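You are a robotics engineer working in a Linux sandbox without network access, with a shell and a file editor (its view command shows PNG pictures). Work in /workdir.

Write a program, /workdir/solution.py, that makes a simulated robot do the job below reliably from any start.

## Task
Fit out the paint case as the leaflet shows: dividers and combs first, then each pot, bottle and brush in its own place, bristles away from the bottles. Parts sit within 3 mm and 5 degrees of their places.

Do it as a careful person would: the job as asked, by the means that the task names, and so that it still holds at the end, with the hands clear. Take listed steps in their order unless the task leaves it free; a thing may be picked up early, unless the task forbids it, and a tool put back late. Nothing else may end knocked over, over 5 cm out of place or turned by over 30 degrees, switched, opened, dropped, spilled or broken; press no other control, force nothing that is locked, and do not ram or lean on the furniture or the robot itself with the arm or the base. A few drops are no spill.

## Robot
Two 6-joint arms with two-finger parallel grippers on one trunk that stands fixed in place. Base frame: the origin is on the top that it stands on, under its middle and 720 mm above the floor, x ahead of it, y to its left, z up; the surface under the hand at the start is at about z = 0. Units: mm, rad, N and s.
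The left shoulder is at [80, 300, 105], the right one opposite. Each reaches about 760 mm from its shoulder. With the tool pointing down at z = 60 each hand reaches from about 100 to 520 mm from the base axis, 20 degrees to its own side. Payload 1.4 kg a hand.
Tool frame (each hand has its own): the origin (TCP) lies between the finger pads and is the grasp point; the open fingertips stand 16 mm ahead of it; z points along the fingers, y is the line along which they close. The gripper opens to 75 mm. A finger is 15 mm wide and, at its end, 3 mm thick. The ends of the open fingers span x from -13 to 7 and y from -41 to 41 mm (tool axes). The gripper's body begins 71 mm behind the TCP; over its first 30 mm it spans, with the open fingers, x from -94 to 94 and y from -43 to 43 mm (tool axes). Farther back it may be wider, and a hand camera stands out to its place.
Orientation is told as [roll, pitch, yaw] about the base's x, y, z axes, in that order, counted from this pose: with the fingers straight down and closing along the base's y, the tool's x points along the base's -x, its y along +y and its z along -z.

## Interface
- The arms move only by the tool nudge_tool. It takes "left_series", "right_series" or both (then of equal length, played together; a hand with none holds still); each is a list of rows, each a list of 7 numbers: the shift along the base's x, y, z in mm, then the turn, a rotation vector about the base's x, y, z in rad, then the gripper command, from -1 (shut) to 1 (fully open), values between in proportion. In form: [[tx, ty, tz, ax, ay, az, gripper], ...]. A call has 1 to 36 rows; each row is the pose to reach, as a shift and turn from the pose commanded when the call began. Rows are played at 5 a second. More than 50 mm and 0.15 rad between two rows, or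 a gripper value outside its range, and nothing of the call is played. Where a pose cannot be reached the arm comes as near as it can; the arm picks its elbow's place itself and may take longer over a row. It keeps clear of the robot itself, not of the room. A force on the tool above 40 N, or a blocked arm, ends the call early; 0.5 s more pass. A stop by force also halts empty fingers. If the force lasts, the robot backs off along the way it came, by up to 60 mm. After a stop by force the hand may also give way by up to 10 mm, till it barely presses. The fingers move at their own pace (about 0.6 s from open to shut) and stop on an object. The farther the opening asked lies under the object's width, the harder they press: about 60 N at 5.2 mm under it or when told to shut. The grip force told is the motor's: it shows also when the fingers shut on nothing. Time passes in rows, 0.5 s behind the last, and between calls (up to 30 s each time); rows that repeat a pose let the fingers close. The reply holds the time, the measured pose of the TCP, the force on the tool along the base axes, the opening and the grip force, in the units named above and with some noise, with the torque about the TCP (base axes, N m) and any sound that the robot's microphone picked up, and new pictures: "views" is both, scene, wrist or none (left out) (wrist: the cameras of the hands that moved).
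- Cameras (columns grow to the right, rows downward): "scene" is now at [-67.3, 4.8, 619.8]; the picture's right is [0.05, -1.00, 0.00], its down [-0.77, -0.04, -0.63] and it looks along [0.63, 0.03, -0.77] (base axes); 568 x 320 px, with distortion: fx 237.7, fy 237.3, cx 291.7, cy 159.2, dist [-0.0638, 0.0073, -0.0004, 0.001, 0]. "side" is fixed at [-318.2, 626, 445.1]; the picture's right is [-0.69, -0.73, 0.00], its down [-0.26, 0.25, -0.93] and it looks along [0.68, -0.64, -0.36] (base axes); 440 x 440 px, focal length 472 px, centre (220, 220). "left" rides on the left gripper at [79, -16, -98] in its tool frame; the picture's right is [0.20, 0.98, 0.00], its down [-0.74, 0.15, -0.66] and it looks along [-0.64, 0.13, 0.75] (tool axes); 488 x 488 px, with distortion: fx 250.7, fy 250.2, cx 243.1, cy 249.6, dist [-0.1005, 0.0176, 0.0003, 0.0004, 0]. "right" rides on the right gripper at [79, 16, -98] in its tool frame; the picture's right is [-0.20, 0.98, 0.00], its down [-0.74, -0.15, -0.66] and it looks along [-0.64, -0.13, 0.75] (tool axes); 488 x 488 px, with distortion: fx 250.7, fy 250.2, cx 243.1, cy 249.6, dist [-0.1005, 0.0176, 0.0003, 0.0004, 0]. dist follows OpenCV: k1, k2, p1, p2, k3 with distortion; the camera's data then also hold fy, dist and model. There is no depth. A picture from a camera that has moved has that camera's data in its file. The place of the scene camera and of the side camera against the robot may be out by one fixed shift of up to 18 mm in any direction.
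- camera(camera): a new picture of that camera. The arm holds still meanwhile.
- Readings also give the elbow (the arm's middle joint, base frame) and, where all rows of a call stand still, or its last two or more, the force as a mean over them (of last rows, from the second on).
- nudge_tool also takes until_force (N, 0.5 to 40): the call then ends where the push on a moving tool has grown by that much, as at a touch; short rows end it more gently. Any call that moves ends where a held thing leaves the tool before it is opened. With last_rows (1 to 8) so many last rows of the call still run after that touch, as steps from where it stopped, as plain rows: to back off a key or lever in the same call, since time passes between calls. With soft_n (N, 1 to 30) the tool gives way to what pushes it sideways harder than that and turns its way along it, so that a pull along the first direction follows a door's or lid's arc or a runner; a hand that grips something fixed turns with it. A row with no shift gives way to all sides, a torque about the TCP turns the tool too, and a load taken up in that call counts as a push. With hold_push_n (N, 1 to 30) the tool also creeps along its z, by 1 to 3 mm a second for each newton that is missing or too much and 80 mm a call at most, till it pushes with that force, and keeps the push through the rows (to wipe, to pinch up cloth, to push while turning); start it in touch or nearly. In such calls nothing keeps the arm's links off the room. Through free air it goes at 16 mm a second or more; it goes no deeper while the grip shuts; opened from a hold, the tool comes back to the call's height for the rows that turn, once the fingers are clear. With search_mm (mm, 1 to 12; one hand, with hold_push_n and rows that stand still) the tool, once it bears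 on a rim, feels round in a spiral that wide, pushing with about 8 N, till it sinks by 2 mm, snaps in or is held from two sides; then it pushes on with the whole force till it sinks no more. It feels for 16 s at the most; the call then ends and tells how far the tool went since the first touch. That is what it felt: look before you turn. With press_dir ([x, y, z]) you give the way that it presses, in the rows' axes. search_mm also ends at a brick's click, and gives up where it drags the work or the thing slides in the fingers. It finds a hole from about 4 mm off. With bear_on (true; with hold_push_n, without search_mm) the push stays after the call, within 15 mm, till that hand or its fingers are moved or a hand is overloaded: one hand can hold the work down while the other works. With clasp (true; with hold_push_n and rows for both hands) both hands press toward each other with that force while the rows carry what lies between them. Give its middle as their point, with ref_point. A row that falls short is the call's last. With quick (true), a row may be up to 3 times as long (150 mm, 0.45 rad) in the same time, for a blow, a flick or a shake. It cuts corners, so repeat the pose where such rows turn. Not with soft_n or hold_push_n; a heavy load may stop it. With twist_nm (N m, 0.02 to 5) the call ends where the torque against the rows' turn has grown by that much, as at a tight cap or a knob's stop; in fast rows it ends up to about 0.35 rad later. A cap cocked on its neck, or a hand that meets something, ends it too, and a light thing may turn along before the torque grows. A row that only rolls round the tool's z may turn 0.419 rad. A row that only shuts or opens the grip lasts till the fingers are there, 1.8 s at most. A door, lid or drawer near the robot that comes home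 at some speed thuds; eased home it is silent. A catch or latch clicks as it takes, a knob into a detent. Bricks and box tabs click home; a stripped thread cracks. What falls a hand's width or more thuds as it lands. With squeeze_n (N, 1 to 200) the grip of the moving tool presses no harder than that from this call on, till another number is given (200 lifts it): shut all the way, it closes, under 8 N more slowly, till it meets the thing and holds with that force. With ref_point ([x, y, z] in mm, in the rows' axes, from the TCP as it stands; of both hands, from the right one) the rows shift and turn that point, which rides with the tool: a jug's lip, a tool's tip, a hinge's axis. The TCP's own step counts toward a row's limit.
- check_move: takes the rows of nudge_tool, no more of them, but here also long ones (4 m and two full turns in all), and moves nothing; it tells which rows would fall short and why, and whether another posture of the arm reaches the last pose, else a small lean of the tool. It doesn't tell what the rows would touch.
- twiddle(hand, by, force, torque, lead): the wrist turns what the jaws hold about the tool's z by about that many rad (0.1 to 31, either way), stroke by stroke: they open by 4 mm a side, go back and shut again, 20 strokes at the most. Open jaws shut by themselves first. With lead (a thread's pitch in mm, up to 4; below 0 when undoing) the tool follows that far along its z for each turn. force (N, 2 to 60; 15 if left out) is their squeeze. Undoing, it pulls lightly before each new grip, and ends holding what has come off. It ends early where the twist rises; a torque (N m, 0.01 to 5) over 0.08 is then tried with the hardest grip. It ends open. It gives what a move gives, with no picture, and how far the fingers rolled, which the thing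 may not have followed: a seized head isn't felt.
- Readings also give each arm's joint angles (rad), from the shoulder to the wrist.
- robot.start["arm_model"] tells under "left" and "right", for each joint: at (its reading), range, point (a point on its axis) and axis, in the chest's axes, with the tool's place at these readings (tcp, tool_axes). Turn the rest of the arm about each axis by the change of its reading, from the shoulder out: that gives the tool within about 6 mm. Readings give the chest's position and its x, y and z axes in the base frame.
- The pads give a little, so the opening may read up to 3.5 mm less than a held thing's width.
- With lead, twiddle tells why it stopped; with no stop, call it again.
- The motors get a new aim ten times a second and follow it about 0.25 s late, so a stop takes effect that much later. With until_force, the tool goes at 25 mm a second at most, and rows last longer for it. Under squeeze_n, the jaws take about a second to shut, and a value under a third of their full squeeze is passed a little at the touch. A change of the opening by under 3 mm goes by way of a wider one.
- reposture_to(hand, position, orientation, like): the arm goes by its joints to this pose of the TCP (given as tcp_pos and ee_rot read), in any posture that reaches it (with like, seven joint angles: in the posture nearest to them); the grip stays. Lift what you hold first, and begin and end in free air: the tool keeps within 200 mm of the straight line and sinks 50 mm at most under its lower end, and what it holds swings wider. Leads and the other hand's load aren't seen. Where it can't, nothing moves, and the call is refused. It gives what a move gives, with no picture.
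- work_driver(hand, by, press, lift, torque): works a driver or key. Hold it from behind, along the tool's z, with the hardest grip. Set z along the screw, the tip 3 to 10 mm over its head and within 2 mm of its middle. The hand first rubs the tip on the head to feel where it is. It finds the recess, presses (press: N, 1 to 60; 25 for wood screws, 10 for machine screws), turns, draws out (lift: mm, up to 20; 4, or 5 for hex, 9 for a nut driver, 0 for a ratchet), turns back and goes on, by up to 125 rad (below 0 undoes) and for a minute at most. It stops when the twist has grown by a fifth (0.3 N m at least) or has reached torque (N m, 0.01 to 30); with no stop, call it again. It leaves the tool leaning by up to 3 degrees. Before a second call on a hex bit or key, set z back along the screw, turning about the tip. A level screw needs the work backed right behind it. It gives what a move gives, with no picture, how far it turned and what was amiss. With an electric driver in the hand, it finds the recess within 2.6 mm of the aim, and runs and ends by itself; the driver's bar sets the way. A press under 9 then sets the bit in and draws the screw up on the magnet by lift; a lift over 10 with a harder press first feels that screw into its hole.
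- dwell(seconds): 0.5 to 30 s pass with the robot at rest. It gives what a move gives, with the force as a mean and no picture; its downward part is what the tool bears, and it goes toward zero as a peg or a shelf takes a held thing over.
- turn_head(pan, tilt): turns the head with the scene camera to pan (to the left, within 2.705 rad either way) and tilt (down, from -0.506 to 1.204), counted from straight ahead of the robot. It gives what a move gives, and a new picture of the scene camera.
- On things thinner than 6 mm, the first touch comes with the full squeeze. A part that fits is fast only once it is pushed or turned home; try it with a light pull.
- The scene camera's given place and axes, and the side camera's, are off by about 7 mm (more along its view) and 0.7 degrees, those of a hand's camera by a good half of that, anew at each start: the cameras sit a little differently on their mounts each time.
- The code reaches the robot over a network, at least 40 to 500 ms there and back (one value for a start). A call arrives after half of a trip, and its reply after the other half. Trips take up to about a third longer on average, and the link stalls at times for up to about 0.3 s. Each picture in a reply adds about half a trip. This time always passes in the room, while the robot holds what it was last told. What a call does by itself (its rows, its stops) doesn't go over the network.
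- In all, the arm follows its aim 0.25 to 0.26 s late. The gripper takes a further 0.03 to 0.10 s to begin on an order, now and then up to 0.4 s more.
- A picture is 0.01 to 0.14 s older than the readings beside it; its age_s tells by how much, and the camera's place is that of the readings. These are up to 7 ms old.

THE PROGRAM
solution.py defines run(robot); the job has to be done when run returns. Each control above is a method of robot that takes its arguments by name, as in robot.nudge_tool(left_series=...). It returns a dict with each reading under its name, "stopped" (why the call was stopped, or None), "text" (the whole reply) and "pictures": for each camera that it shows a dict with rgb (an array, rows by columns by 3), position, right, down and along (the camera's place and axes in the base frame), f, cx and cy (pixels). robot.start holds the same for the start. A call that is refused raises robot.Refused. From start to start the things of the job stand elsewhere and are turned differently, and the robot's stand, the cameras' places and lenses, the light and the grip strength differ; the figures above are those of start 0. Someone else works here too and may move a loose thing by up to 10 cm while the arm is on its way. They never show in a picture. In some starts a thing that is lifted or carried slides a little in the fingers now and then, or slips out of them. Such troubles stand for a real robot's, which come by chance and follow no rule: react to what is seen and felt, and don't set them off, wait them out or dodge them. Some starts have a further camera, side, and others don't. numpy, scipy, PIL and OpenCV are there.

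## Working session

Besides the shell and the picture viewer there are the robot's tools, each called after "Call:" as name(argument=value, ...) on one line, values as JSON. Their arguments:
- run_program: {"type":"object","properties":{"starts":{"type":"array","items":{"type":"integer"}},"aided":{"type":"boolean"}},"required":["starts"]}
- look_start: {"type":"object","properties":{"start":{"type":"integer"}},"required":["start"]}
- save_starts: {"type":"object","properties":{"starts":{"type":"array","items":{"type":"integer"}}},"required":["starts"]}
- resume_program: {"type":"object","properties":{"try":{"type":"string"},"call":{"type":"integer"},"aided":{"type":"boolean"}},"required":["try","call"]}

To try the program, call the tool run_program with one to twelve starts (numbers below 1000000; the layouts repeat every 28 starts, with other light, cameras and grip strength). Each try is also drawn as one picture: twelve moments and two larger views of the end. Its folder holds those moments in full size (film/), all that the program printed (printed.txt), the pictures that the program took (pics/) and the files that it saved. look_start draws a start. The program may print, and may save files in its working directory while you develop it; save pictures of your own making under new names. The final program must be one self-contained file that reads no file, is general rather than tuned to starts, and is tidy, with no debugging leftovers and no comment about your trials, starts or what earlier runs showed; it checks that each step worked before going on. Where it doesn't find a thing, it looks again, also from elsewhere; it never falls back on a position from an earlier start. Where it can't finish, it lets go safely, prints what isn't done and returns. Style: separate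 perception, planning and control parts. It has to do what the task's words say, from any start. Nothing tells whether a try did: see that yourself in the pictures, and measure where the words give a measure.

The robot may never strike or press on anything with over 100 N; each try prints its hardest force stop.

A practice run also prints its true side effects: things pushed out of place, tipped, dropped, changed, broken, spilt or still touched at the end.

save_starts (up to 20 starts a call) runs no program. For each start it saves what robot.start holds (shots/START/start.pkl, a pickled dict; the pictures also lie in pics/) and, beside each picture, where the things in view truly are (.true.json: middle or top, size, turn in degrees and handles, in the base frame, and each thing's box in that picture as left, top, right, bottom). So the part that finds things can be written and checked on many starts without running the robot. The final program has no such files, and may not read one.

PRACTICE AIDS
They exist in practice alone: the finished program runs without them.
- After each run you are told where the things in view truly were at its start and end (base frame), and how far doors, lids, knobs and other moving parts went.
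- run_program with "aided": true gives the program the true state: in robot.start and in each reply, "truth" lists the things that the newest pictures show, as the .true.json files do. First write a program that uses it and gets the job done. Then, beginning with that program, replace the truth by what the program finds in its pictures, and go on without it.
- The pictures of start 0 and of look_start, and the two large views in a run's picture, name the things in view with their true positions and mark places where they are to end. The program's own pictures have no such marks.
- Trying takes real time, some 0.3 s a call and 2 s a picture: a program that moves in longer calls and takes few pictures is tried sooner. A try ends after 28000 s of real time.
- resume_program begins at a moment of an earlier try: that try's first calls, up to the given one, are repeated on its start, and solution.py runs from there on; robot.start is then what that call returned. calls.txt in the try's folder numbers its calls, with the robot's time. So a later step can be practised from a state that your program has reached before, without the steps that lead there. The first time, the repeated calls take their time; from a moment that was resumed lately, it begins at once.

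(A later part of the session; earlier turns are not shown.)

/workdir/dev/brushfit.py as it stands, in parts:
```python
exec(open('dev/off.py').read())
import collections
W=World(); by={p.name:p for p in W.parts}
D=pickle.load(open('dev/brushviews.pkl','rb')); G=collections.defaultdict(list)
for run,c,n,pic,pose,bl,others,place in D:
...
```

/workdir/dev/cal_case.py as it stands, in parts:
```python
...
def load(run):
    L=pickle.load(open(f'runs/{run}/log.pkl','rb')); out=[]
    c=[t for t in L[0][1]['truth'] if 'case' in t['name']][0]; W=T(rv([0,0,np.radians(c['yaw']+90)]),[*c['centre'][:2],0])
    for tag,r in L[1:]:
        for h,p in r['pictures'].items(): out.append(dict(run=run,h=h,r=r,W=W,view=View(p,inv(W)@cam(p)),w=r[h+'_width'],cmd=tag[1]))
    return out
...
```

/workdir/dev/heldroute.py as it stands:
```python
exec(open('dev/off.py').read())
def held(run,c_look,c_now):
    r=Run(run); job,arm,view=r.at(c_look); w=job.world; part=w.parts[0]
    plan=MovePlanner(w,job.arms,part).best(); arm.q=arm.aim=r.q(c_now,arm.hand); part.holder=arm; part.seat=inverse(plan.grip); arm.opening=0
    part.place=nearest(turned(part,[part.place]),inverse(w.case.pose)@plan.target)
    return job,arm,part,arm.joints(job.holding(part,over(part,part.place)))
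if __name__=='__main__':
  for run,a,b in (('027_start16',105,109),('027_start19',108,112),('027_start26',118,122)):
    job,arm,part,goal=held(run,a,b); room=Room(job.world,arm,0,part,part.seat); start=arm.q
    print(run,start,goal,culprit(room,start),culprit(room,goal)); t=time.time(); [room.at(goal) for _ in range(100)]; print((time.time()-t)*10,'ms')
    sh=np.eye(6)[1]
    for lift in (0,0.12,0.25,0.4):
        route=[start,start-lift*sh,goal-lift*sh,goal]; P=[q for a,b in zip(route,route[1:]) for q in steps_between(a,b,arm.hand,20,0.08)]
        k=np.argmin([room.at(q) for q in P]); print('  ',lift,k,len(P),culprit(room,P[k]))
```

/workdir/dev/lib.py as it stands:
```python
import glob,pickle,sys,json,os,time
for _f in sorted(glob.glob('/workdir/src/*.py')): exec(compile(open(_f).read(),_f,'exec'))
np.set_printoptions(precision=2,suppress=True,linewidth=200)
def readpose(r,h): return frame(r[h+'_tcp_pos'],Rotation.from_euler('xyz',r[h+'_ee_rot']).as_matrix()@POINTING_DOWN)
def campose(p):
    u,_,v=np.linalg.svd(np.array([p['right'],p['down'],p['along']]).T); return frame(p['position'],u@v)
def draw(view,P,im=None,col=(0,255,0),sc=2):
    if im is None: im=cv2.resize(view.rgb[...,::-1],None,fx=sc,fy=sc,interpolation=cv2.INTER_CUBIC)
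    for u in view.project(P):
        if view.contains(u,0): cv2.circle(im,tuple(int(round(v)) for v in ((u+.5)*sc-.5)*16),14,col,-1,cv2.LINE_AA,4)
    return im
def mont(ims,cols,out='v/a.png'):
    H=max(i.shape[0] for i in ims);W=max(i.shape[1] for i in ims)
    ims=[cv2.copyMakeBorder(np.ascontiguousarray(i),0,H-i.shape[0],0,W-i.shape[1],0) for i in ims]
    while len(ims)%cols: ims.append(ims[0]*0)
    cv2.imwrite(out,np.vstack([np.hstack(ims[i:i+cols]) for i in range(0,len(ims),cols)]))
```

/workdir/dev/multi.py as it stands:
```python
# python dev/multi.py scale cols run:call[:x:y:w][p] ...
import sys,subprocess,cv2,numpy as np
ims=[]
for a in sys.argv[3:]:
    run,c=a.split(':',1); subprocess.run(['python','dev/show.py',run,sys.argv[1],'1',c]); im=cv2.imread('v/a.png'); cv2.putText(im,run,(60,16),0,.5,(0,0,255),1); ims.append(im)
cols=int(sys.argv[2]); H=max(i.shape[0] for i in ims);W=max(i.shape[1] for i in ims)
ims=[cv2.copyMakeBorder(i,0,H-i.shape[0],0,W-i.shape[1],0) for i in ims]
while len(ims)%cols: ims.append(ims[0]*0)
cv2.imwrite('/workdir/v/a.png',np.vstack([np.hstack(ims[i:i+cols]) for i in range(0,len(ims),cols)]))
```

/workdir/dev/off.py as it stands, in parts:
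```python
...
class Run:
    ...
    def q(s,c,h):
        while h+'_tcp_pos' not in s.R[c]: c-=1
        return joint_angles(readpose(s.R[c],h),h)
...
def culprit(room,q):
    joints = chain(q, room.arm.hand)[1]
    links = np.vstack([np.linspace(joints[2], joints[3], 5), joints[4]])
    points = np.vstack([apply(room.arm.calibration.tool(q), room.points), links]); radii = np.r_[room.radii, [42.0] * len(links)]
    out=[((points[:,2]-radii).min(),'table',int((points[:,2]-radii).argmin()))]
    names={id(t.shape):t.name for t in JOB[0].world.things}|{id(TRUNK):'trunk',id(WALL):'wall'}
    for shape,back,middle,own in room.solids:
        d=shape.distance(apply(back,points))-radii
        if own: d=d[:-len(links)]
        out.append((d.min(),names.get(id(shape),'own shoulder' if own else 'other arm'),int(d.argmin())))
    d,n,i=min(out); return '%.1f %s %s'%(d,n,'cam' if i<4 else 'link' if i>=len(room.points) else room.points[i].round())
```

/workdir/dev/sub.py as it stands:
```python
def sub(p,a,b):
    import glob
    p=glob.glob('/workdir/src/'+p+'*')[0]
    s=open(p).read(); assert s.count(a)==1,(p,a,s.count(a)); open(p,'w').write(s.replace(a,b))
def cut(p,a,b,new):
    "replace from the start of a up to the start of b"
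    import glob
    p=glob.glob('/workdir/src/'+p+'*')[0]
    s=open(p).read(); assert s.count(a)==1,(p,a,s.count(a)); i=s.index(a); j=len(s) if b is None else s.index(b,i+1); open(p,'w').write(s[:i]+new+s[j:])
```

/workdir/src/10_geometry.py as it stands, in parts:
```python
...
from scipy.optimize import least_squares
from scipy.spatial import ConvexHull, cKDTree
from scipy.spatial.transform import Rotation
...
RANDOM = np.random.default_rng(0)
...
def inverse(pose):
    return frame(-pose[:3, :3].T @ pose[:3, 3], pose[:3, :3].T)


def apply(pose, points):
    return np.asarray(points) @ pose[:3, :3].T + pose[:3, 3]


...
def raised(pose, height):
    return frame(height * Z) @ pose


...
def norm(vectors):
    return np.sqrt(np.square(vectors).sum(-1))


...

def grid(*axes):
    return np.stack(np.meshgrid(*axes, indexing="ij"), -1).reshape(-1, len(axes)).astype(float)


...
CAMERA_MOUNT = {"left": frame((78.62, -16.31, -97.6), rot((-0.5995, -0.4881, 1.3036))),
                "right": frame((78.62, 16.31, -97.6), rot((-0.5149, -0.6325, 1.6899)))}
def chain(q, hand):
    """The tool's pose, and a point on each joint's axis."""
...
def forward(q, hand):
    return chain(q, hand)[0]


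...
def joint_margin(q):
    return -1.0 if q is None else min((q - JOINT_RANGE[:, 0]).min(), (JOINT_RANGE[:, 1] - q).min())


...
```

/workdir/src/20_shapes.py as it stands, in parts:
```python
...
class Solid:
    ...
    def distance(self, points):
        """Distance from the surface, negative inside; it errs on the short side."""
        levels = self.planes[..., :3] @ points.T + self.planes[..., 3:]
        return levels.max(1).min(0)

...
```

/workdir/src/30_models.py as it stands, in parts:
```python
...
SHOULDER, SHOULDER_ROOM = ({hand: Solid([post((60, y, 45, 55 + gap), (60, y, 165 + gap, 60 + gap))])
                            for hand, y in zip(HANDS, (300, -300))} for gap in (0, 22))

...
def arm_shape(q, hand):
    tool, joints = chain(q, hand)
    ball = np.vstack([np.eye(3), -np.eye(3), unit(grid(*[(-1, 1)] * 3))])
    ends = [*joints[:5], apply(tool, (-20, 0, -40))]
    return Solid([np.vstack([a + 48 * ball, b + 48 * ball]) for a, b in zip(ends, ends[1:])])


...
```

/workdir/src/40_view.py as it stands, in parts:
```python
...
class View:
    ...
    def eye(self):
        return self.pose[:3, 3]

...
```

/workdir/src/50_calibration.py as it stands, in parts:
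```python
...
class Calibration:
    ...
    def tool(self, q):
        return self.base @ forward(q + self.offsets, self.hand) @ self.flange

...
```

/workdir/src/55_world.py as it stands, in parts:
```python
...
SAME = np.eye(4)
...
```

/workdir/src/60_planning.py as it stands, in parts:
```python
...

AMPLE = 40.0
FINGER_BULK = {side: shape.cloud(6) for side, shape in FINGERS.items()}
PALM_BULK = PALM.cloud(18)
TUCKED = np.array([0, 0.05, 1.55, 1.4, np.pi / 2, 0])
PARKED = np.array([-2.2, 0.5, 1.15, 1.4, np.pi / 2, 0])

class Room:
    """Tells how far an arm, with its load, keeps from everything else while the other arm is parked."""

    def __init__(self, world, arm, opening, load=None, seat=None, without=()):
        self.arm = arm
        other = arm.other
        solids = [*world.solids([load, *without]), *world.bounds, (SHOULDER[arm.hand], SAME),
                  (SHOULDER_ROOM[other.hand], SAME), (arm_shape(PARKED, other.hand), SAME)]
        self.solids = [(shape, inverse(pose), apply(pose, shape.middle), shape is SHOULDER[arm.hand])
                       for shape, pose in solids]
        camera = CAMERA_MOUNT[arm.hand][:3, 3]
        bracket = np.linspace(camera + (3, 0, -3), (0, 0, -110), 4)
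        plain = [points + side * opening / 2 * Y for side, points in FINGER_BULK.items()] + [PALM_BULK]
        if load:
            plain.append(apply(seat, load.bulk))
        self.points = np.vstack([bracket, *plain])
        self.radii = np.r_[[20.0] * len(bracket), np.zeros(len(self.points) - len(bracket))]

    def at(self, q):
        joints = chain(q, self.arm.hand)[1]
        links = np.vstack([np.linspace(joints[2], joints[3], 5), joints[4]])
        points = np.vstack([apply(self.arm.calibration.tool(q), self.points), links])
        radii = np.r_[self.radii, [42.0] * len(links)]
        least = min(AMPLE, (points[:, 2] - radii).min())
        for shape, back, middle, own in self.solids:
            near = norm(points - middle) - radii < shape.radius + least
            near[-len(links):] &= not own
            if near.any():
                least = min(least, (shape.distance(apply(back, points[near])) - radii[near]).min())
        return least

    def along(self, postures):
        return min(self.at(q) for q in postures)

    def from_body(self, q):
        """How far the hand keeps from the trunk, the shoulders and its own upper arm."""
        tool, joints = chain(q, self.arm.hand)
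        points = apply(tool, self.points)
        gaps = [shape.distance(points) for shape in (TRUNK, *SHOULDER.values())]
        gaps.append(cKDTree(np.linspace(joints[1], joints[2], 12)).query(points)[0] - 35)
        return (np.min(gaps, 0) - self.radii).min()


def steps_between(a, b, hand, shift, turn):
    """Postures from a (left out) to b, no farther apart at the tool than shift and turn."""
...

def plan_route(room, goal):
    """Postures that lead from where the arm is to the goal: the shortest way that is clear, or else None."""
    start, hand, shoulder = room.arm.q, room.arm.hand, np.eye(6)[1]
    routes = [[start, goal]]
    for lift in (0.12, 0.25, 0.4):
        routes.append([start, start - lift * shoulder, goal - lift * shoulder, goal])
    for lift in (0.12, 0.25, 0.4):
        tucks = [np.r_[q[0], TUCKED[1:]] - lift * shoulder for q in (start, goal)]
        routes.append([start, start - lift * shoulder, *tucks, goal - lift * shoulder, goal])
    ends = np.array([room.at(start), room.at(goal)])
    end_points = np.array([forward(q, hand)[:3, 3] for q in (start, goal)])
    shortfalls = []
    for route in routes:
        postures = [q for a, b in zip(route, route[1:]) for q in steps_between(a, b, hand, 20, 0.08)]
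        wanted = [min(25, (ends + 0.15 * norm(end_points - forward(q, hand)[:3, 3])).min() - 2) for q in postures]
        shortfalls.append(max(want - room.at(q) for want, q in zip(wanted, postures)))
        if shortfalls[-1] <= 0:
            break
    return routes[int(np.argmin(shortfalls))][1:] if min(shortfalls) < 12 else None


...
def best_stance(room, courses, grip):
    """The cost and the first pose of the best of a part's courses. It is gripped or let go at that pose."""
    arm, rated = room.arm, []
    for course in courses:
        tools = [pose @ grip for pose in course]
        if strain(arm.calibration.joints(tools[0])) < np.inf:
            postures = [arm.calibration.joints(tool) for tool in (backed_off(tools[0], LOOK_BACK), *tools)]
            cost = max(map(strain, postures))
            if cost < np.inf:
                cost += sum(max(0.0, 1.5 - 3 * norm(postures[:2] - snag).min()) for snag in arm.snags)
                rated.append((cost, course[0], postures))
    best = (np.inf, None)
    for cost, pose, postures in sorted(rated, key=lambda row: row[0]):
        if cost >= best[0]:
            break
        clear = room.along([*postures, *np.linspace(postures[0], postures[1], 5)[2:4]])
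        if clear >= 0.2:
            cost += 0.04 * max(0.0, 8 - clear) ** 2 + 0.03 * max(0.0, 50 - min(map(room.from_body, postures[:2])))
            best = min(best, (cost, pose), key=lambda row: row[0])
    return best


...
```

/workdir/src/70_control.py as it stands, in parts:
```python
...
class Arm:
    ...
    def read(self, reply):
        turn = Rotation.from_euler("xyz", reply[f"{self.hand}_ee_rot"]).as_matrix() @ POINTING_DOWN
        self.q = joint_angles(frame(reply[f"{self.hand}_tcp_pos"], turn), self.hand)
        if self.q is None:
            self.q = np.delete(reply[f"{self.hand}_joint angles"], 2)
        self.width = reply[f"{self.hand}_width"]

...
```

```bash
cd /workdir; export OMP_NUM_THREADS=1 OPENBLAS_NUM_THREADS=1; cat > /tmp/ed.py <<'E'
exec(open('dev/sub.py').read())
cut('60','class Room:','    def along(self','''class Room:
    """Tells how far an arm, with its load, keeps from everything else while the other arm is parked."""

    def __init__(self, world, arm, opening, load=None, seat=None, without=()):
        self.arm = arm
        other = arm.other
        solids = [*world.solids([load, *without]), *world.bounds, (SHOULDER[arm.hand], SAME),
                  (SHOULDER_ROOM[other.hand], SAME), (arm_shape(PARKED, other.hand), SAME)]
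        self.solids = [(shape, inverse(pose)) for shape, pose in solids]
        self.balls = np.array([(*apply(pose, shape.middle), shape.radius) for shape, pose in solids])
        camera = CAMERA_MOUNT[arm.hand][:3, 3]
        bracket = np.linspace(camera + (3, 0, -3), (0, 0, -110), 4)
        plain = [points + side * opening / 2 * Y for side, points in FINGER_BULK.items()] + [PALM_BULK]
        if load:
            plain.append(apply(seat, load.bulk))
        self.points = np.vstack([bracket, *plain])
        self.radii = np.r_[[20.0] * len(bracket), np.zeros(len(self.points) - len(bracket))]
        # A few hubs stand for the points around them, to rule most of them out quickly.
        self.hubs = np.unique(np.floor(self.points / 45), axis=0, return_index=True)[1]
        spans, self.hub_of = cKDTree(self.points[self.hubs]).query(self.points)
        self.spans = spans + self.radii

    def at(self, q):
        joints = chain(q, self.arm.hand)[1]
        links = np.vstack([np.linspace(joints[2], joints[3], 5), joints[4]])
        points = apply(self.arm.calibration.tool(q), self.points)
        hubs = np.vstack([points[self.hubs], links])
        least = min(AMPLE, (points[:, 2] - self.radii).min(), links[:, 2].min() - LINK_RADIUS)
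        gaps = norm(self.balls[:, None, :3] - hubs).min(1) - self.balls[:, 3] - self.spans.max()
        for shape, back in itertools.compress(self.solids, gaps < least):
            distances = shape.distance(apply(back, hubs))
            if shape is not SHOULDER[self.arm.hand]:
                least = min(least, distances[-len(links):].min() - LINK_RADIUS)
            near = distances[self.hub_of] - self.spans < least
            if near.any():
                least = min(least, (shape.distance(apply(back, points[near])) - self.radii[near]).min())
        return least

''')
sub('60','AMPLE = 40.0\n','AMPLE = 40.0\nLINK_RADIUS = 42.0\n')
cut('60','def plan_route','# =====','''def stopovers(arm, start, goal):
    """Growing sets of postures by way of which an arm may get from one posture to another."""
    shoulder, ends = np.eye(6)[1], (start, goal)
    tucks = [np.r_[q[0], TUCKED[1:]] for q in ends]
    postures = [q - lift * shoulder for q in (*ends, *tucks) for lift in (0.12, 0.25, 0.4)]
    yield postures
    postures += [arm.calibration.joints(raised(arm.calibration.tool(q), up)) for q in ends for up in (40, 90, 150)]
    for _ in range(3):
        for share in RANDOM.uniform(-0.3, 1.3, 25).clip(0, 1):
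            near = start + share * (goal - start) + RANDOM.normal(size=6) * (0.25, 0.2, 0.3, 0.25, 0.15, 0.5)
            postures.append(near - 0.2 * shoulder)
        yield [q for q in postures if joint_margin(q) > 0.1]


def shortest_way(postures, clear):
    """The shortest chain of postures from the first to the second whose legs are all clear, or None."""
    lengths = norm((postures[:, None] - postures) * (2, 2, 2, 1, 1, 0.7)) + 0.05
    while True:
        way, onward = [0], dijkstra(lengths, indices=1, return_predecessors=True)[1]
        while way[-1] > 1 or way == [0]:
            way.append(onward[way[-1]])
        if way[-1] < 0:
            return None
        blocked = next(((a, b) for a, b in zip(way, way[1:]) if not clear(*map(tuple, postures[sorted((a, b))]))), None)
        if blocked is None:
            return postures[way]
        lengths[blocked] = lengths[blocked[::-1]] = np.inf


def plan_route(room, goal):
    """Postures that lead from where the arm is to the goal by a clear way, or else None.

    Near its ends the way may be as narrow as they are. Where there is no other, a narrower way will do.
    """
    arm, ends = room.arm, (room.arm.q, goal)
    narrowness = np.array([room.at(q) for q in ends])
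    end_points = np.array([forward(q, arm.hand)[:3, 3] for q in ends])

    @functools.cache
    def shortfall(q):
        near_ends = narrowness + 0.15 * norm(end_points - forward(np.array(q), arm.hand)[:3, 3])
        return min(25, near_ends.min() - 2) - room.at(np.array(q))

    @functools.cache
    def leg(a, b):
        steps = steps_between(np.array(a), np.array(b), arm.hand, 20, 0.08)
        return [tuple(q) for q in (*steps[::-4], *steps)]

    sets = [np.array([*ends, *others]) for others in stopovers(arm, *ends)]
    for postures, slack in ((sets[0], 0), (sets[1], 0), (sets[2], 0), (sets[2], 6), (sets[3], 12)):
        postures = postures[[shortfall(tuple(q)) <= slack for q in postures]]
        way = shortest_way(postures, lambda a, b: all(shortfall(q) <= slack for q in leg(a, b)))
        if way is not None:
            return list(way[1:])
    return None


''')
sub('10','import collections\n','import collections\nimport functools\n')
sub('10','from scipy.spatial import ConvexHull','from scipy.sparse.csgraph import dijkstra\nfrom scipy.spatial import ConvexHull')
E
python /tmp/ed.py
python - <<'E'
s=open('/workdir/dev/off.py').read()
s=s.replace("""    for shape,back,middle,own in room.solids:
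""","""    for shape,back in room.solids:
        own=shape is SHOULDER[room.arm.hand]
""")
open('/workdir/dev/off.py','w').write(s)
E
cat > /tmp/t.py <<'E'
exec(open('dev/heldroute.py').read().split("if __name__")[0])
for run,a,b in (('027_start16',105,109),('027_start19',108,112),('027_start26',118,122)):
    job,arm,part,goal=held(run,a,b); room=Room(job.world,arm,0,part,part.seat); start=arm.q
    t=time.time(); v=[room.at(q) for q in np.linspace(start,goal,100)]; print((time.time()-t)*10,'ms',len(room.hubs),room.spans.max(),min(v),min(float(culprit(room,q).split()[0]) for q in np.linspace(start,goal,100)))
    for k in range(3):
        t=time.time(); r=plan_route(room,goal); print(run,'%.1fs'%(time.time()-t),None if r is None else (len(r),room.along([q for a,b in zip([start]+r,r) for q in steps_between(a,b,arm.hand,10,.04)])))
    print(np.array([start]+r))
E
python /tmp/t.py
```

```text
1.2325477600097656 ms 55 47.92092106885683 -0.0649822698894269 -0.1
027_start16 0.4s (2, np.float64(18.050153675764435))
027_start16 0.4s (3, np.float64(19.81480263100258))
027_start16 0.5s (3, np.float64(17.959297631616685))
[[ 1.16  0.12  1.97  1.11  1.52 -0.44]
 [ 1.04 -0.08  1.67  1.15  1.53  0.46]
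 [ 0.48  0.05  1.65  1.37  1.52  0.76]
 [ 0.27  0.4   1.45  1.35  1.54  1.89]]
1.4297699928283691 ms 54 47.92092106885683 -28.748418828750353 -28.7
027_start19 0.5s (4, np.float64(18.296746780177653))
027_start19 1.4s (3, np.float64(19.763159997734974))
027_start19 0.7s (3, np.float64(17.135323766593704))
[[ 1.24  0.02  2.11  1.15  1.62 -0.39]
 [ 1.33  0.11  2.09  1.29  1.69 -0.58]
 [ 0.72 -0.35  1.48  1.24  1.63  0.16]
 [-0.2   0.35  1.54  1.25  1.37  1.32]]
1.4838242530822754 ms 52 47.92092106885683 -2.235307026859914 -2.2
027_start26 0.2s (2, np.float64(19.560152513919668))
027_start26 0.2s (2, np.float64(16.49984885900151))
027_start26 0.3s (2, np.float64(18.299505082259657))
[[ 1.13 -0.    2.08  0.93  1.46 -0.66]
 [ 1.09 -0.28  1.65  0.92  1.36 -0.25]
 [ 0.7   0.56  1.19  1.29  1.45 -0.85]]
```

```bash
cd /workdir; export OMP_NUM_THREADS=1 OPENBLAS_NUM_THREADS=1; cat > /tmp/ed.py <<'E'
exec(open('dev/sub.py').read())
sub('10','''def grid(*axes):''','''def from_line(points, a, b):
    """Distances from the line that runs from a to b."""
    share = np.clip((points - a) @ (b - a) / ((b - a) @ (b - a)), 0, 1)
    return norm(points - a - share[:, None] * (b - a))


def grid(*axes):''')
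sub('60','''        least = min(AMPLE, (points[:, 2] - self.radii).min(), links[:, 2].min() - LINK_RADIUS)
''','''        above = np.minimum(points[:, 2], from_line(points, *joints[1:3]) - UPPER_ARM_RADIUS)
        least = min(AMPLE, (above - self.radii).min(), links[:, 2].min() - LINK_RADIUS)
''')
sub('60','LINK_RADIUS = 42.0\n','LINK_RADIUS, UPPER_ARM_RADIUS = 42.0, 35.0\n')
sub('60','gaps.append(cKDTree(np.linspace(joints[1], joints[2], 12)).query(points)[0] - 35)','gaps.append(from_line(points, *joints[1:3]) - UPPER_ARM_RADIUS)')
sub('30','for gap in (0, 22))','for gap in (-6, 22))')
sub('60','0.03 * max(0.0, 50 - min(map','0.03 * max(0.0, 54 - min(map')
E
python /tmp/ed.py
cat > /tmp/t.py <<'E'
exec(open('dev/off.py').read())
for run,name,c0 in (('027_start18','blue',429),('027_start20','orange',317),('027_start23','blue',589)):
    r=Run(run); print(run)
    seen=[]
    for c in r.shots:
        if c0-8<c<c0+90:
            tr=[t for t in r.R[c].get('truth',[]) if name in json.dumps(t) and 'pot' in json.dumps(t)]
            if tr and not seen: print(tr[0])
            if tr: seen.append((c,list(r.R[c]['pictures'])[0]))
    print(seen, tr)
E
python /tmp/t.py; grep -A22 "^42[5-9] " runs/027_start18/log.txt | head -40
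```

```text
027_start18
{'name': 'blue paint pot', 'centre': [108.0, -163.0, 28.0], 'size': [36.0, 36.0, 56.0], 'yaw': -47.0, 'tilt': 0, 'foot_top_z': [0.0, 56.0]}
[(424, 'left'), (432, 'left'), (435, 'left'), (439, 'left'), (442, 'scene'), (447, 'right'), (450, 'right'), (454, 'right'), (457, 'scene'), (458, 'scene'), (459, 'scene'), (465, 'left'), (468, 'left'), (475, 'right'), (478, 'right'), (483, 'left'), (487, 'left'), (492, 'left'), (497, 'left'), (501, 'left'), (505, 'left'), (509, 'left'), (512, 'left'), (515, 'left')] [{'name': 'blue paint pot', 'centre': [422.0, -32.0, 18.0], 'size': [36.0, 36.0, 56.0], 'yaw': 70.0, 'tilt': 90, 'foot_top_z': [0.0, 36.0]}]
027_start20
{'name': 'orange paint pot', 'centre': [313.0, -206.0, 28.0], 'size': [36.0, 36.0, 56.0], 'yaw': 107.0, 'tilt': 0, 'foot_top_z': [0.0, 56.0]}
[(311, 'left'), (324, 'right'), (328, 'right'), (331, 'right'), (335, 'scene'), (336, 'scene'), (337, 'scene'), (338, 'scene'), (339, 'scene'), (340, 'scene'), (345, 'right'), (348, 'right'), (358, 'left'), (363, 'left'), (368, 'right'), (371, 'right'), (376, 'left'), (380, 'left'), (384, 'left'), (389, 'left'), (396, 'right'), (400, 'right'), (404, 'right')] [{'name': 'orange paint pot', 'centre': [376.0, -149.0, 18.0], 'size': [36.0, 36.0, 56.0], 'yaw': 173.0, 'tilt': 90, 'foot_top_z': [-7.0, 43.0]}]
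027_start23
{'name': 'blue paint pot', 'centre': [429.0, -312.0, 28.0], 'size': [36.0, 36.0, 56.0], 'yaw': -5.0, 'tilt': 0, 'foot_top_z': [0.0, 56.0]}
[(584, 'right'), (593, 'right'), (597, 'right'), (600, 'right'), (603, 'scene'), (604, 'scene'), (605, 'scene'), (606, 'scene'), (607, 'scene'), (608, 'scene'), (612, 'right'), (616, 'right'), (625, 'left'), (629, 'left'), (635, 'right'), (639, 'right'), (644, 'left'), (648, 'left'), (654, 'right'), (658, 'right'), (661, 'right'), (665, 'right'), (668, 'right'), (671, 'scene'), (672, 'scene'), (673, 'scene'), (674, 'scene'), (675, 'scene'), (676, 'scene')] [{'name': 'blue paint pot', 'centre': [429.0, -222.0, 53.0], 'size': [36.0, 36.0, 56.0], 'yaw': 19.0, 'tilt': 56, 'foot_top_z': [17.0, 90.0]}]
426 at grip [ 0.05 -1.17  1.36 -0.2  -0.21  0.  ]
427 width 34.80 [ 0.34 -1.18  1.64 -0.3  -0.14  0.07]
429 !! nudge_tool stopped in row 17 (left hand): the held thing left the tool; the commanded pose is now the measured one []
429 TROUBLE blue pot the left arm was stopped: stopped in row 17 (left hand): the held thing left the tool; the commanded pose is now the measured one
432   locate ['case'] e0.72 c0.41 s1.02 sh0.57 [ 0.68  0.81  0.1  -0.34 -0.03  0.15] 2.5s
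432   locate ['blue pot'] e0.37 c0.01 s0.08 sh0.69 [ 0.91  0.85  4.62 -0.24 -0.08 -0.  ] 0.4s
432   locate ['blue pot'] e0.62 c0.06 s0.37 sh0.69 [ -5.53   5.74  12.32 -11.98   3.19  -0.35] 0.4s
432   locate ['blue pot'] none  0.5s
432   locate ['blue pot'] e0.52 c0.43 s0.81 sh0.59 [ 7.89  3.56 -0.94  0.05  0.01  0.  ] 0.4s
432   locate ['blue pot'] e0.51 c0.35 s0.67 sh0.62 [-15.76   7.32  -6.23  -0.02  -0.03  -0.  ] 0.4s
432   locate ['blue pot'] e0.25 c0.33 s0.68 sh0.92 [-3.02 -8.38  2.62  0.01  0.01 -0.  ] 0.4s
432   locate ['blue pot'] e0.21 c0.28 s0.52 sh0.83 [20.2  -3.68  4.18  0.02  0.03 -0.  ] 0.4s
435   locate ['case'] e0.76 c0.37 s0.98 sh0.40 [-1.98 -2.25 -0.75 -0.35  0.09 -0.29] 2.0s
435   locate ['blue pot'] e0.39 c-0.00 s0.11 sh0.65 [ 1.62 -0.88  6.16  0.23  0.51  0.  ] 0.3s
435   locate ['blue pot'] e0.55 c-0.00 s0.31 sh0.63 [ 5.01 -4.13  4.76  8.06 -5.07 -0.44] 0.4s
435   locate ['blue pot'] e0.37 c0.00 s0.06 sh0.36 [-11.02  -5.95  -1.27   0.02   0.03   0.  ] 0.4s
435   locate ['blue pot'] e0.57 c0.27 s0.73 sh0.51 [ 1.86  4.98 -0.99 -0.03 -0.   -0.  ] 0.4s
435   locate ['blue pot'] e0.16 c0.34 s0.48 sh0.77 [-13.44  -2.68   0.29   0.     0.    -0.  ] 0.3s
435   locate ['blue pot'] e0.46 c0.35 s0.64 sh0.54 [-6.72  5.93 -0.61  0.01  0.04  0.  ] 0.3s
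435   locate ['blue pot'] e0.48 c0.32 s0.58 sh0.53 [16.45  2.35  1.21  0.03  0.04 -0.  ] 0.3s
439   locate ['case'] e0.77 c0.58 s1.50 sh0.94 [ 1.44  0.9   0.71 -0.1  -0.54  0.21] 2.4s
439   locate ['blue pot'] e0.42 c-0.00 s0.08 sh0.56 [ 1.53 -3.22 -6.44  1.01  0.31 -0.  ] 0.2s
439   locate ['blue pot'] e0.55 c-0.00 s0.28 sh0.55 [ 3.71 -2.21 -7.45  4.75  3.34  0.15] 0.3s
439   locate ['blue pot'] e0.47 c0.01 s0.15 sh0.46 [ 3.59 -8.7  -0.91  0.04 -0.02  0.01] 0.4s
439   locate ['blue pot'] e0.35 c0.40 s0.94 sh0.99 [ 6.37 -2.14  1.57 -0.01  0.01 -0.  ] 0.3s
439   locate ['blue pot'] e0.34 c0.40 s0.89 sh1.00 [-14.18   3.55  -1.99  -0.03   0.03   0.  ] 0.4s
```

```bash
cd /workdir; export OMP_NUM_THREADS=1 OPENBLAS_NUM_THREADS=1; python dev/multi.py 1 3 027_start18:432p 027_start18:439p 027_start20:324p 027_start20:348p 027_start23:593p 027_start23:600p
```

```text
(no output)
```

View /workdir/v/a.png

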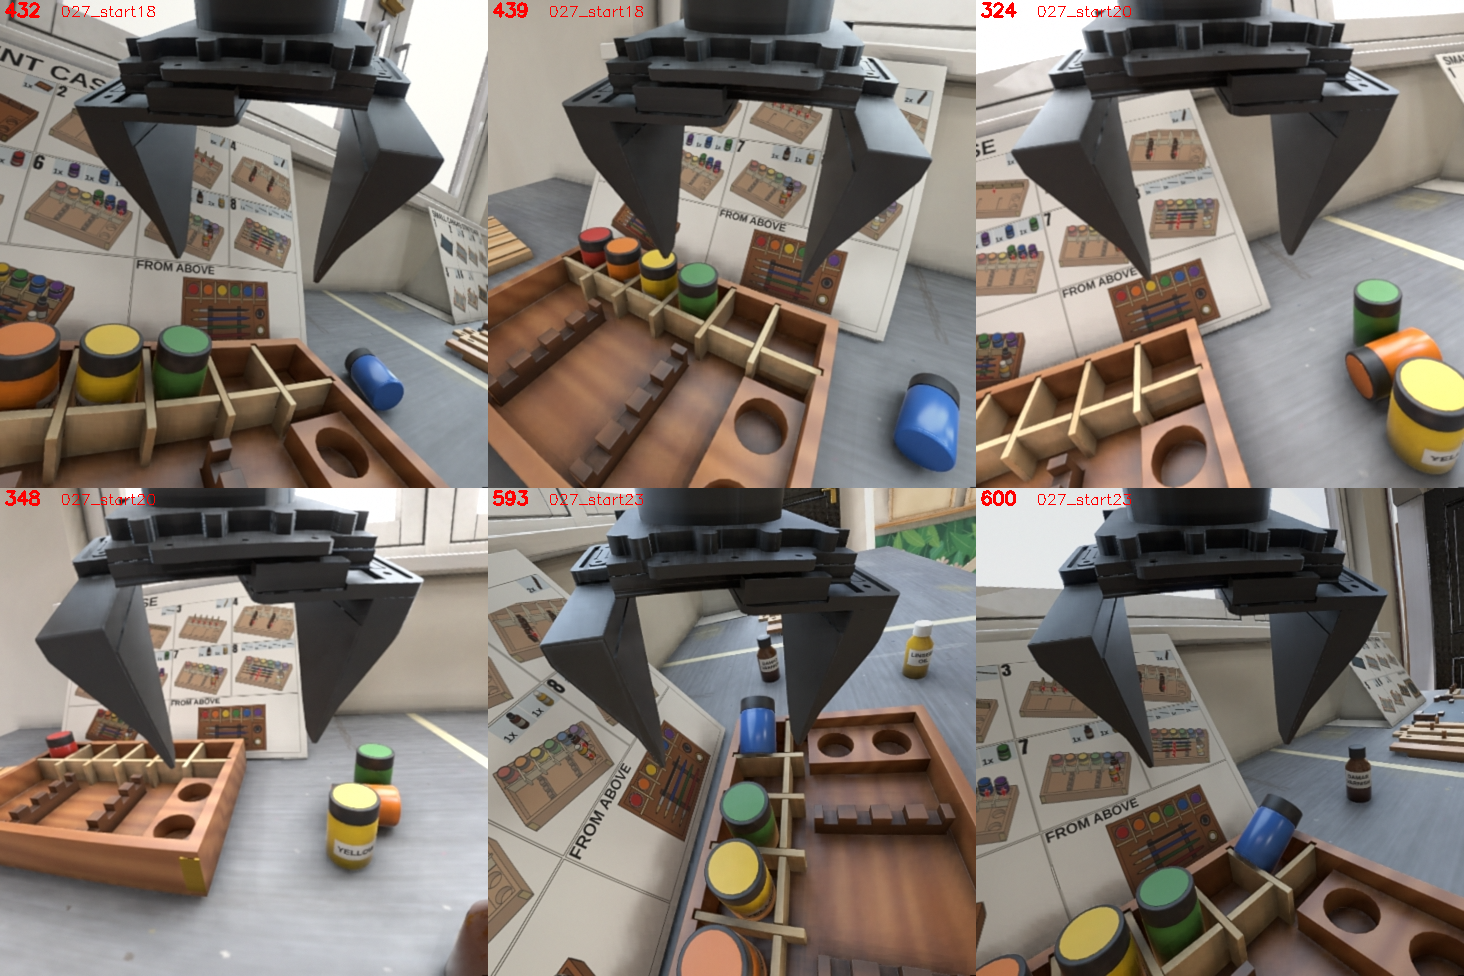

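```bash
cd /workdir; export OMP_NUM_THREADS=1 OPENBLAS_NUM_THREADS=1; awk '$1>=906 && $1<=945' runs/027_start18/log.txt | cut -c1-150 | head -50; awk '$1>=1007 && $1<=1032' runs/027_start23/log.txt | cut -c1-150 | head -30
```

```text
910   locate ['purple pot'] e0.93 c0.71 s2.00 sh1.00 [-5.65  3.12  1.27 -0.11  0.57 -0.  ] 0.4s
913 at grip [-0.1  -0.13  0.88 -0.15  0.03  0.08]
914 width 34.90 [-0.21 -0.14  0.98 -0.18  0.14  0.09]
919   locate ['purple pot'] e0.89 c0.56 s0.99 sh0.96 [-1.39  0.42  1.09 -0.04  0.61  0.  ] 0.4s
919   locate ['case'] e0.72 c0.29 s0.70 sh0.25 [ 0.12 -1.28 -1.04 -0.67  0.22 -0.25] 1.1s
919   locate ['case'] e0.24 c0.19 s0.51 sh0.92 [-0.57 -0.35 -0.42 -0.06  0.13  0.16] 1.4s
919   locate ['case'] e0.29 c0.23 s0.44 sh0.80 [ 1.78  2.87 -0.79  0.26  0.04  0.9 ] 1.3s
919   locate ['case'] e0.29 c0.29 s0.40 sh0.81 [ 2.69 12.65 -0.02  0.07 -0.24 10.53] 1.3s
919   locate ['case'] e0.26 c0.22 s0.48 sh0.77 [-3.5  -2.61  0.52  0.41  0.47 -1.39] 1.5s
922   locate ['purple pot'] e0.86 c0.58 s1.03 sh0.95 [ 0.42  0.13  0.08  0.01 -0.31  0.  ] 0.4s
922   locate ['case'] e0.76 c0.30 s0.70 sh0.19 [ 0.4  -1.69 -0.88 -0.65  0.17 -0.19] 1.0s
922   locate ['case'] e0.22 c0.20 s0.42 sh0.82 [-0.35 -0.14 -0.57  0.02  0.2  -0.22] 1.3s
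922   locate ['case'] e0.27 c0.19 s0.48 sh0.80 [-5.33  1.78  0.2  -0.   -0.04 -4.66] 1.3s
922   locate ['case'] e0.28 c0.23 s0.38 sh0.77 [ 1.1   0.92  1.69  0.27  0.09 -0.15] 1.3s
922   locate ['case'] e0.31 c0.15 s0.38 sh0.82 [-3.71  3.74 -0.98  0.31 -0.26  4.18] 1.3s
925   locate ['purple pot'] e0.88 c0.56 s0.99 sh0.95 [-0.28 -0.02 -0.34 -0.04  0.62  0.  ] 0.4s
925   locate ['case'] e0.72 c0.32 s0.72 sh0.26 [ 0.35 -1.44 -0.4  -0.7   0.13 -0.35] 1.3s
925   locate ['case'] e0.25 c0.16 s0.51 sh0.95 [ 1.01  0.06  0.98  0.02 -0.12 -0.04] 1.4s
925   locate ['case'] e0.31 c0.24 s0.51 sh0.77 [-6.08  0.92  0.12  0.5  -0.3  -3.35] 1.3s
925   locate ['case'] e0.32 c0.16 s0.41 sh0.86 [-4.74  0.65 -1.85 -0.02  0.2  -0.45] 1.4s
925   locate ['case'] e0.30 c0.25 s0.40 sh0.79 [ 1.66  8.54 -1.33  0.   -0.11 -5.72] 1.5s
928   locate ['purple pot'] e0.88 c0.58 s1.05 sh0.95 [ 0.3   0.04  0.33  0.03 -0.61  0.  ] 0.4s
928   locate ['case'] e0.75 c0.30 s0.70 sh0.20 [ 0.06 -1.66 -0.59 -0.63  0.21 -0.19] 1.1s
928   locate ['case'] e0.29 c0.21 s0.51 sh0.78 [ 1.44 -0.09 -1.14  0.47  0.01 -2.35] 1.4s
928   locate ['case'] e0.24 c0.20 s0.46 sh0.85 [ 1.57 -6.44  0.7  -0.04 -0.16  0.04] 1.4s
928   locate ['case'] e0.33 c0.16 s0.39 sh0.80 [-0.12 -1.52 -1.2  -0.12  0.21 -0.1 ] 1.5s
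928   locate ['case'] e0.28 c0.15 s0.28 sh0.89 [16.45 -7.86  1.38  0.05  0.09  2.87] 2.2s
928 TROUBLE purple pot the purple pot can't be lined up with its place
936   locate ['case'] e0.76 c0.56 s1.45 sh0.98 [-0.88  0.6   0.31 -0.04 -0.04 -0.03] 2.6s
936   locate ['case'] e0.40 c0.52 s0.87 sh0.98 [-8.52 29.09  2.73  0.27 -0.01  0.62] 2.2s
936   locate ['case'] e0.33 c0.46 s0.74 sh0.99 [ -0.88  11.9    0.46   0.43   0.16 -17.64] 2.5s
936   locate ['case'] e0.75 c0.55 s1.15 sh0.98 [ 34.74 -23.53   0.31  -0.03  -0.12   3.  ] 2.6s
936   locate ['case'] e0.28 c0.14 s0.45 sh0.99 [-1.46  4.8  -0.72 -0.09 -0.14 -7.28] 2.6s
944   locate ['purple pot'] e0.89 c0.58 s0.99 sh0.95 [-0.89  0.02  0.68 -0.   -0.48 -0.  ] 0.7s
944   locate ['case'] e0.68 c0.35 s0.79 sh0.36 [ 0.96 -3.55 -1.4  -0.78  0.11 -0.56] 1.7s
944   locate ['case'] e0.34 c0.25 s0.60 sh0.79 [ 2.06  1.53 -0.66  0.54  0.14 -3.3 ] 2.1s
944   locate ['case'] e0.68 c0.35 s0.77 sh0.36 [ 2.05  6.42 -1.33 -0.74  0.13 -3.33] 1.5s
944   locate ['case'] e0.27 c0.23 s0.48 sh0.86 [ 0.62  0.09  0.49  0.12 -0.31 -0.16] 1.7s
944   locate ['case'] e0.39 c0.34 s0.54 sh0.62 [-3.59  0.41  2.29  0.15  1.06 -4.17] 1.4s
1010   locate ['purple pot'] e0.95 c0.64 s1.95 sh1.00 [-2.56  1.41  0.29  0.23  0.31  0.02] 0.6s
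1012 at grip [-0.64 -1.14  1.67  0.3   0.18 -0.11]
1013 width 34.60 [-0.75 -1.04  1.78  0.29  0.18 -0.22]
1018   locate ['purple pot'] e0.91 c0.51 s0.96 sh0.95 [-1.95 -0.32  2.19 -0.04 -0.51 -0.  ] 0.6s
1018   locate ['case'] e0.82 c0.62 s1.48 sh0.91 [ 2.2   0.74 -0.65  0.15 -0.08 -0.27] 2.1s
1018 checkpoint lined up purple pot wall 3816
1019 TROUBLE purple pot something is in the right hand's way
1023   locate ['purple pot'] e0.95 c0.30 s1.06 sh0.95 [ 0.75 -0.17 -0.29 -0.02  0.38  0.  ] 0.6s
1023   locate ['case'] e0.70 c0.26 s0.60 sh0.11 [-2.41 -1.32 -1.64 -0.8   0.46  0.16] 1.9s
1023   locate ['case'] e0.26 c0.26 s0.38 sh0.85 [ 1.46 -2.16  2.79  0.63 -0.14  3.23] 1.8s
1023   locate ['case'] e0.28 c0.10 s0.36 sh0.89 [ 1.76  2.92 -0.66  0.28  0.49 -2.67] 1.7s
1023   locate ['case'] e0.30 c0.18 s0.31 sh0.67 [-12.28  -5.72  -5.23  -0.41   0.03   1.06] 1.8s
1023   locate ['case'] e0.25 c0.16 s0.27 sh0.70 [-0.65 -7.91 -1.8  -0.23  0.28 -2.72] 1.8s
1026   locate ['purple pot'] e0.84 c0.28 s0.95 sh0.94 [ 0.44 -0.16 -0.08 -0.02 -0.16 -0.  ] 0.4s
1026   locate ['case'] e0.67 c0.31 s0.64 sh0.09 [-2.37 -2.27 -1.   -0.24  0.33  0.24] 1.1s
1026   locate ['case'] e0.24 c0.01 s0.27 sh0.92 [-1.19 -0.42 -0.24 -0.14  0.33 -0.01] 1.7s
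1026   locate ['case'] e0.29 c0.20 s0.34 sh0.67 [-12.36  -2.35  -2.21  -0.23  -0.09   4.19] 1.9s
1026   locate ['case'] e0.33 c0.30 s0.28 sh0.39 [-7.51 -3.32  0.38  0.55  0.29 -0.36] 1.8s
1026   locate ['case'] e0.28 c0.10 s0.25 sh0.78 [ 0.74 13.47 -0.46  0.13  0.25  3.31] 2.1s
1029   locate ['purple pot'] e0.91 c0.28 s1.04 sh0.95 [-0.56 -0.02  0.11 -0.03  0.21  0.  ] 0.6s
1029   locate ['case'] e0.67 c0.22 s0.57 sh0.14 [-1.98 -2.24 -1.13 -0.48  0.28  0.14] 1.9s
1029   locate ['case'] e0.27 c0.10 s0.34 sh0.87 [ 5.33 -1.38 -0.46 -0.19 -0.02  1.81] 2.2s
1029   locate ['case'] e0.31 c0.17 s0.33 sh0.71 [-13.58  -2.24   2.44   0.45  -0.21  -0.65] 2.1s
1029   locate ['case'] e0.29 c0.20 s0.36 sh0.83 [ 3.95 -5.79 -2.59 -0.48  0.09  7.43] 2.0s
1029   locate ['case'] e0.28 c0.12 s0.31 sh0.77 [ 0.72 -5.86 -4.22  0.17  0.24 -0.42] 2.2s
1032   locate ['purple pot'] e0.82 c0.28 s0.94 sh0.94 [ 0.53 -0.   -0.11  0.02 -0.15 -0.  ] 0.5s
1032   locate ['case'] e0.69 c0.30 s0.62 sh0.10 [-1.96 -2.8  -1.35 -0.93  0.4   0.08] 1.6s
1032   locate ['case'] e0.28 c0.15 s0.30 sh0.71 [-10.75   2.1   -0.57  -0.25   0.68  -1.61] 2.4s
1032   locate ['case'] e0.23 c0.26 s0.37 sh0.86 [ 7.63  0.97 -1.53 -0.21  0.02  1.97] 2.3s
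1032   locate ['case'] e0.23 c0.13 s0.19 sh0.65 [-8.62 -6.42  2.96 -0.28 -0.16 -0.83] 2.0s
```

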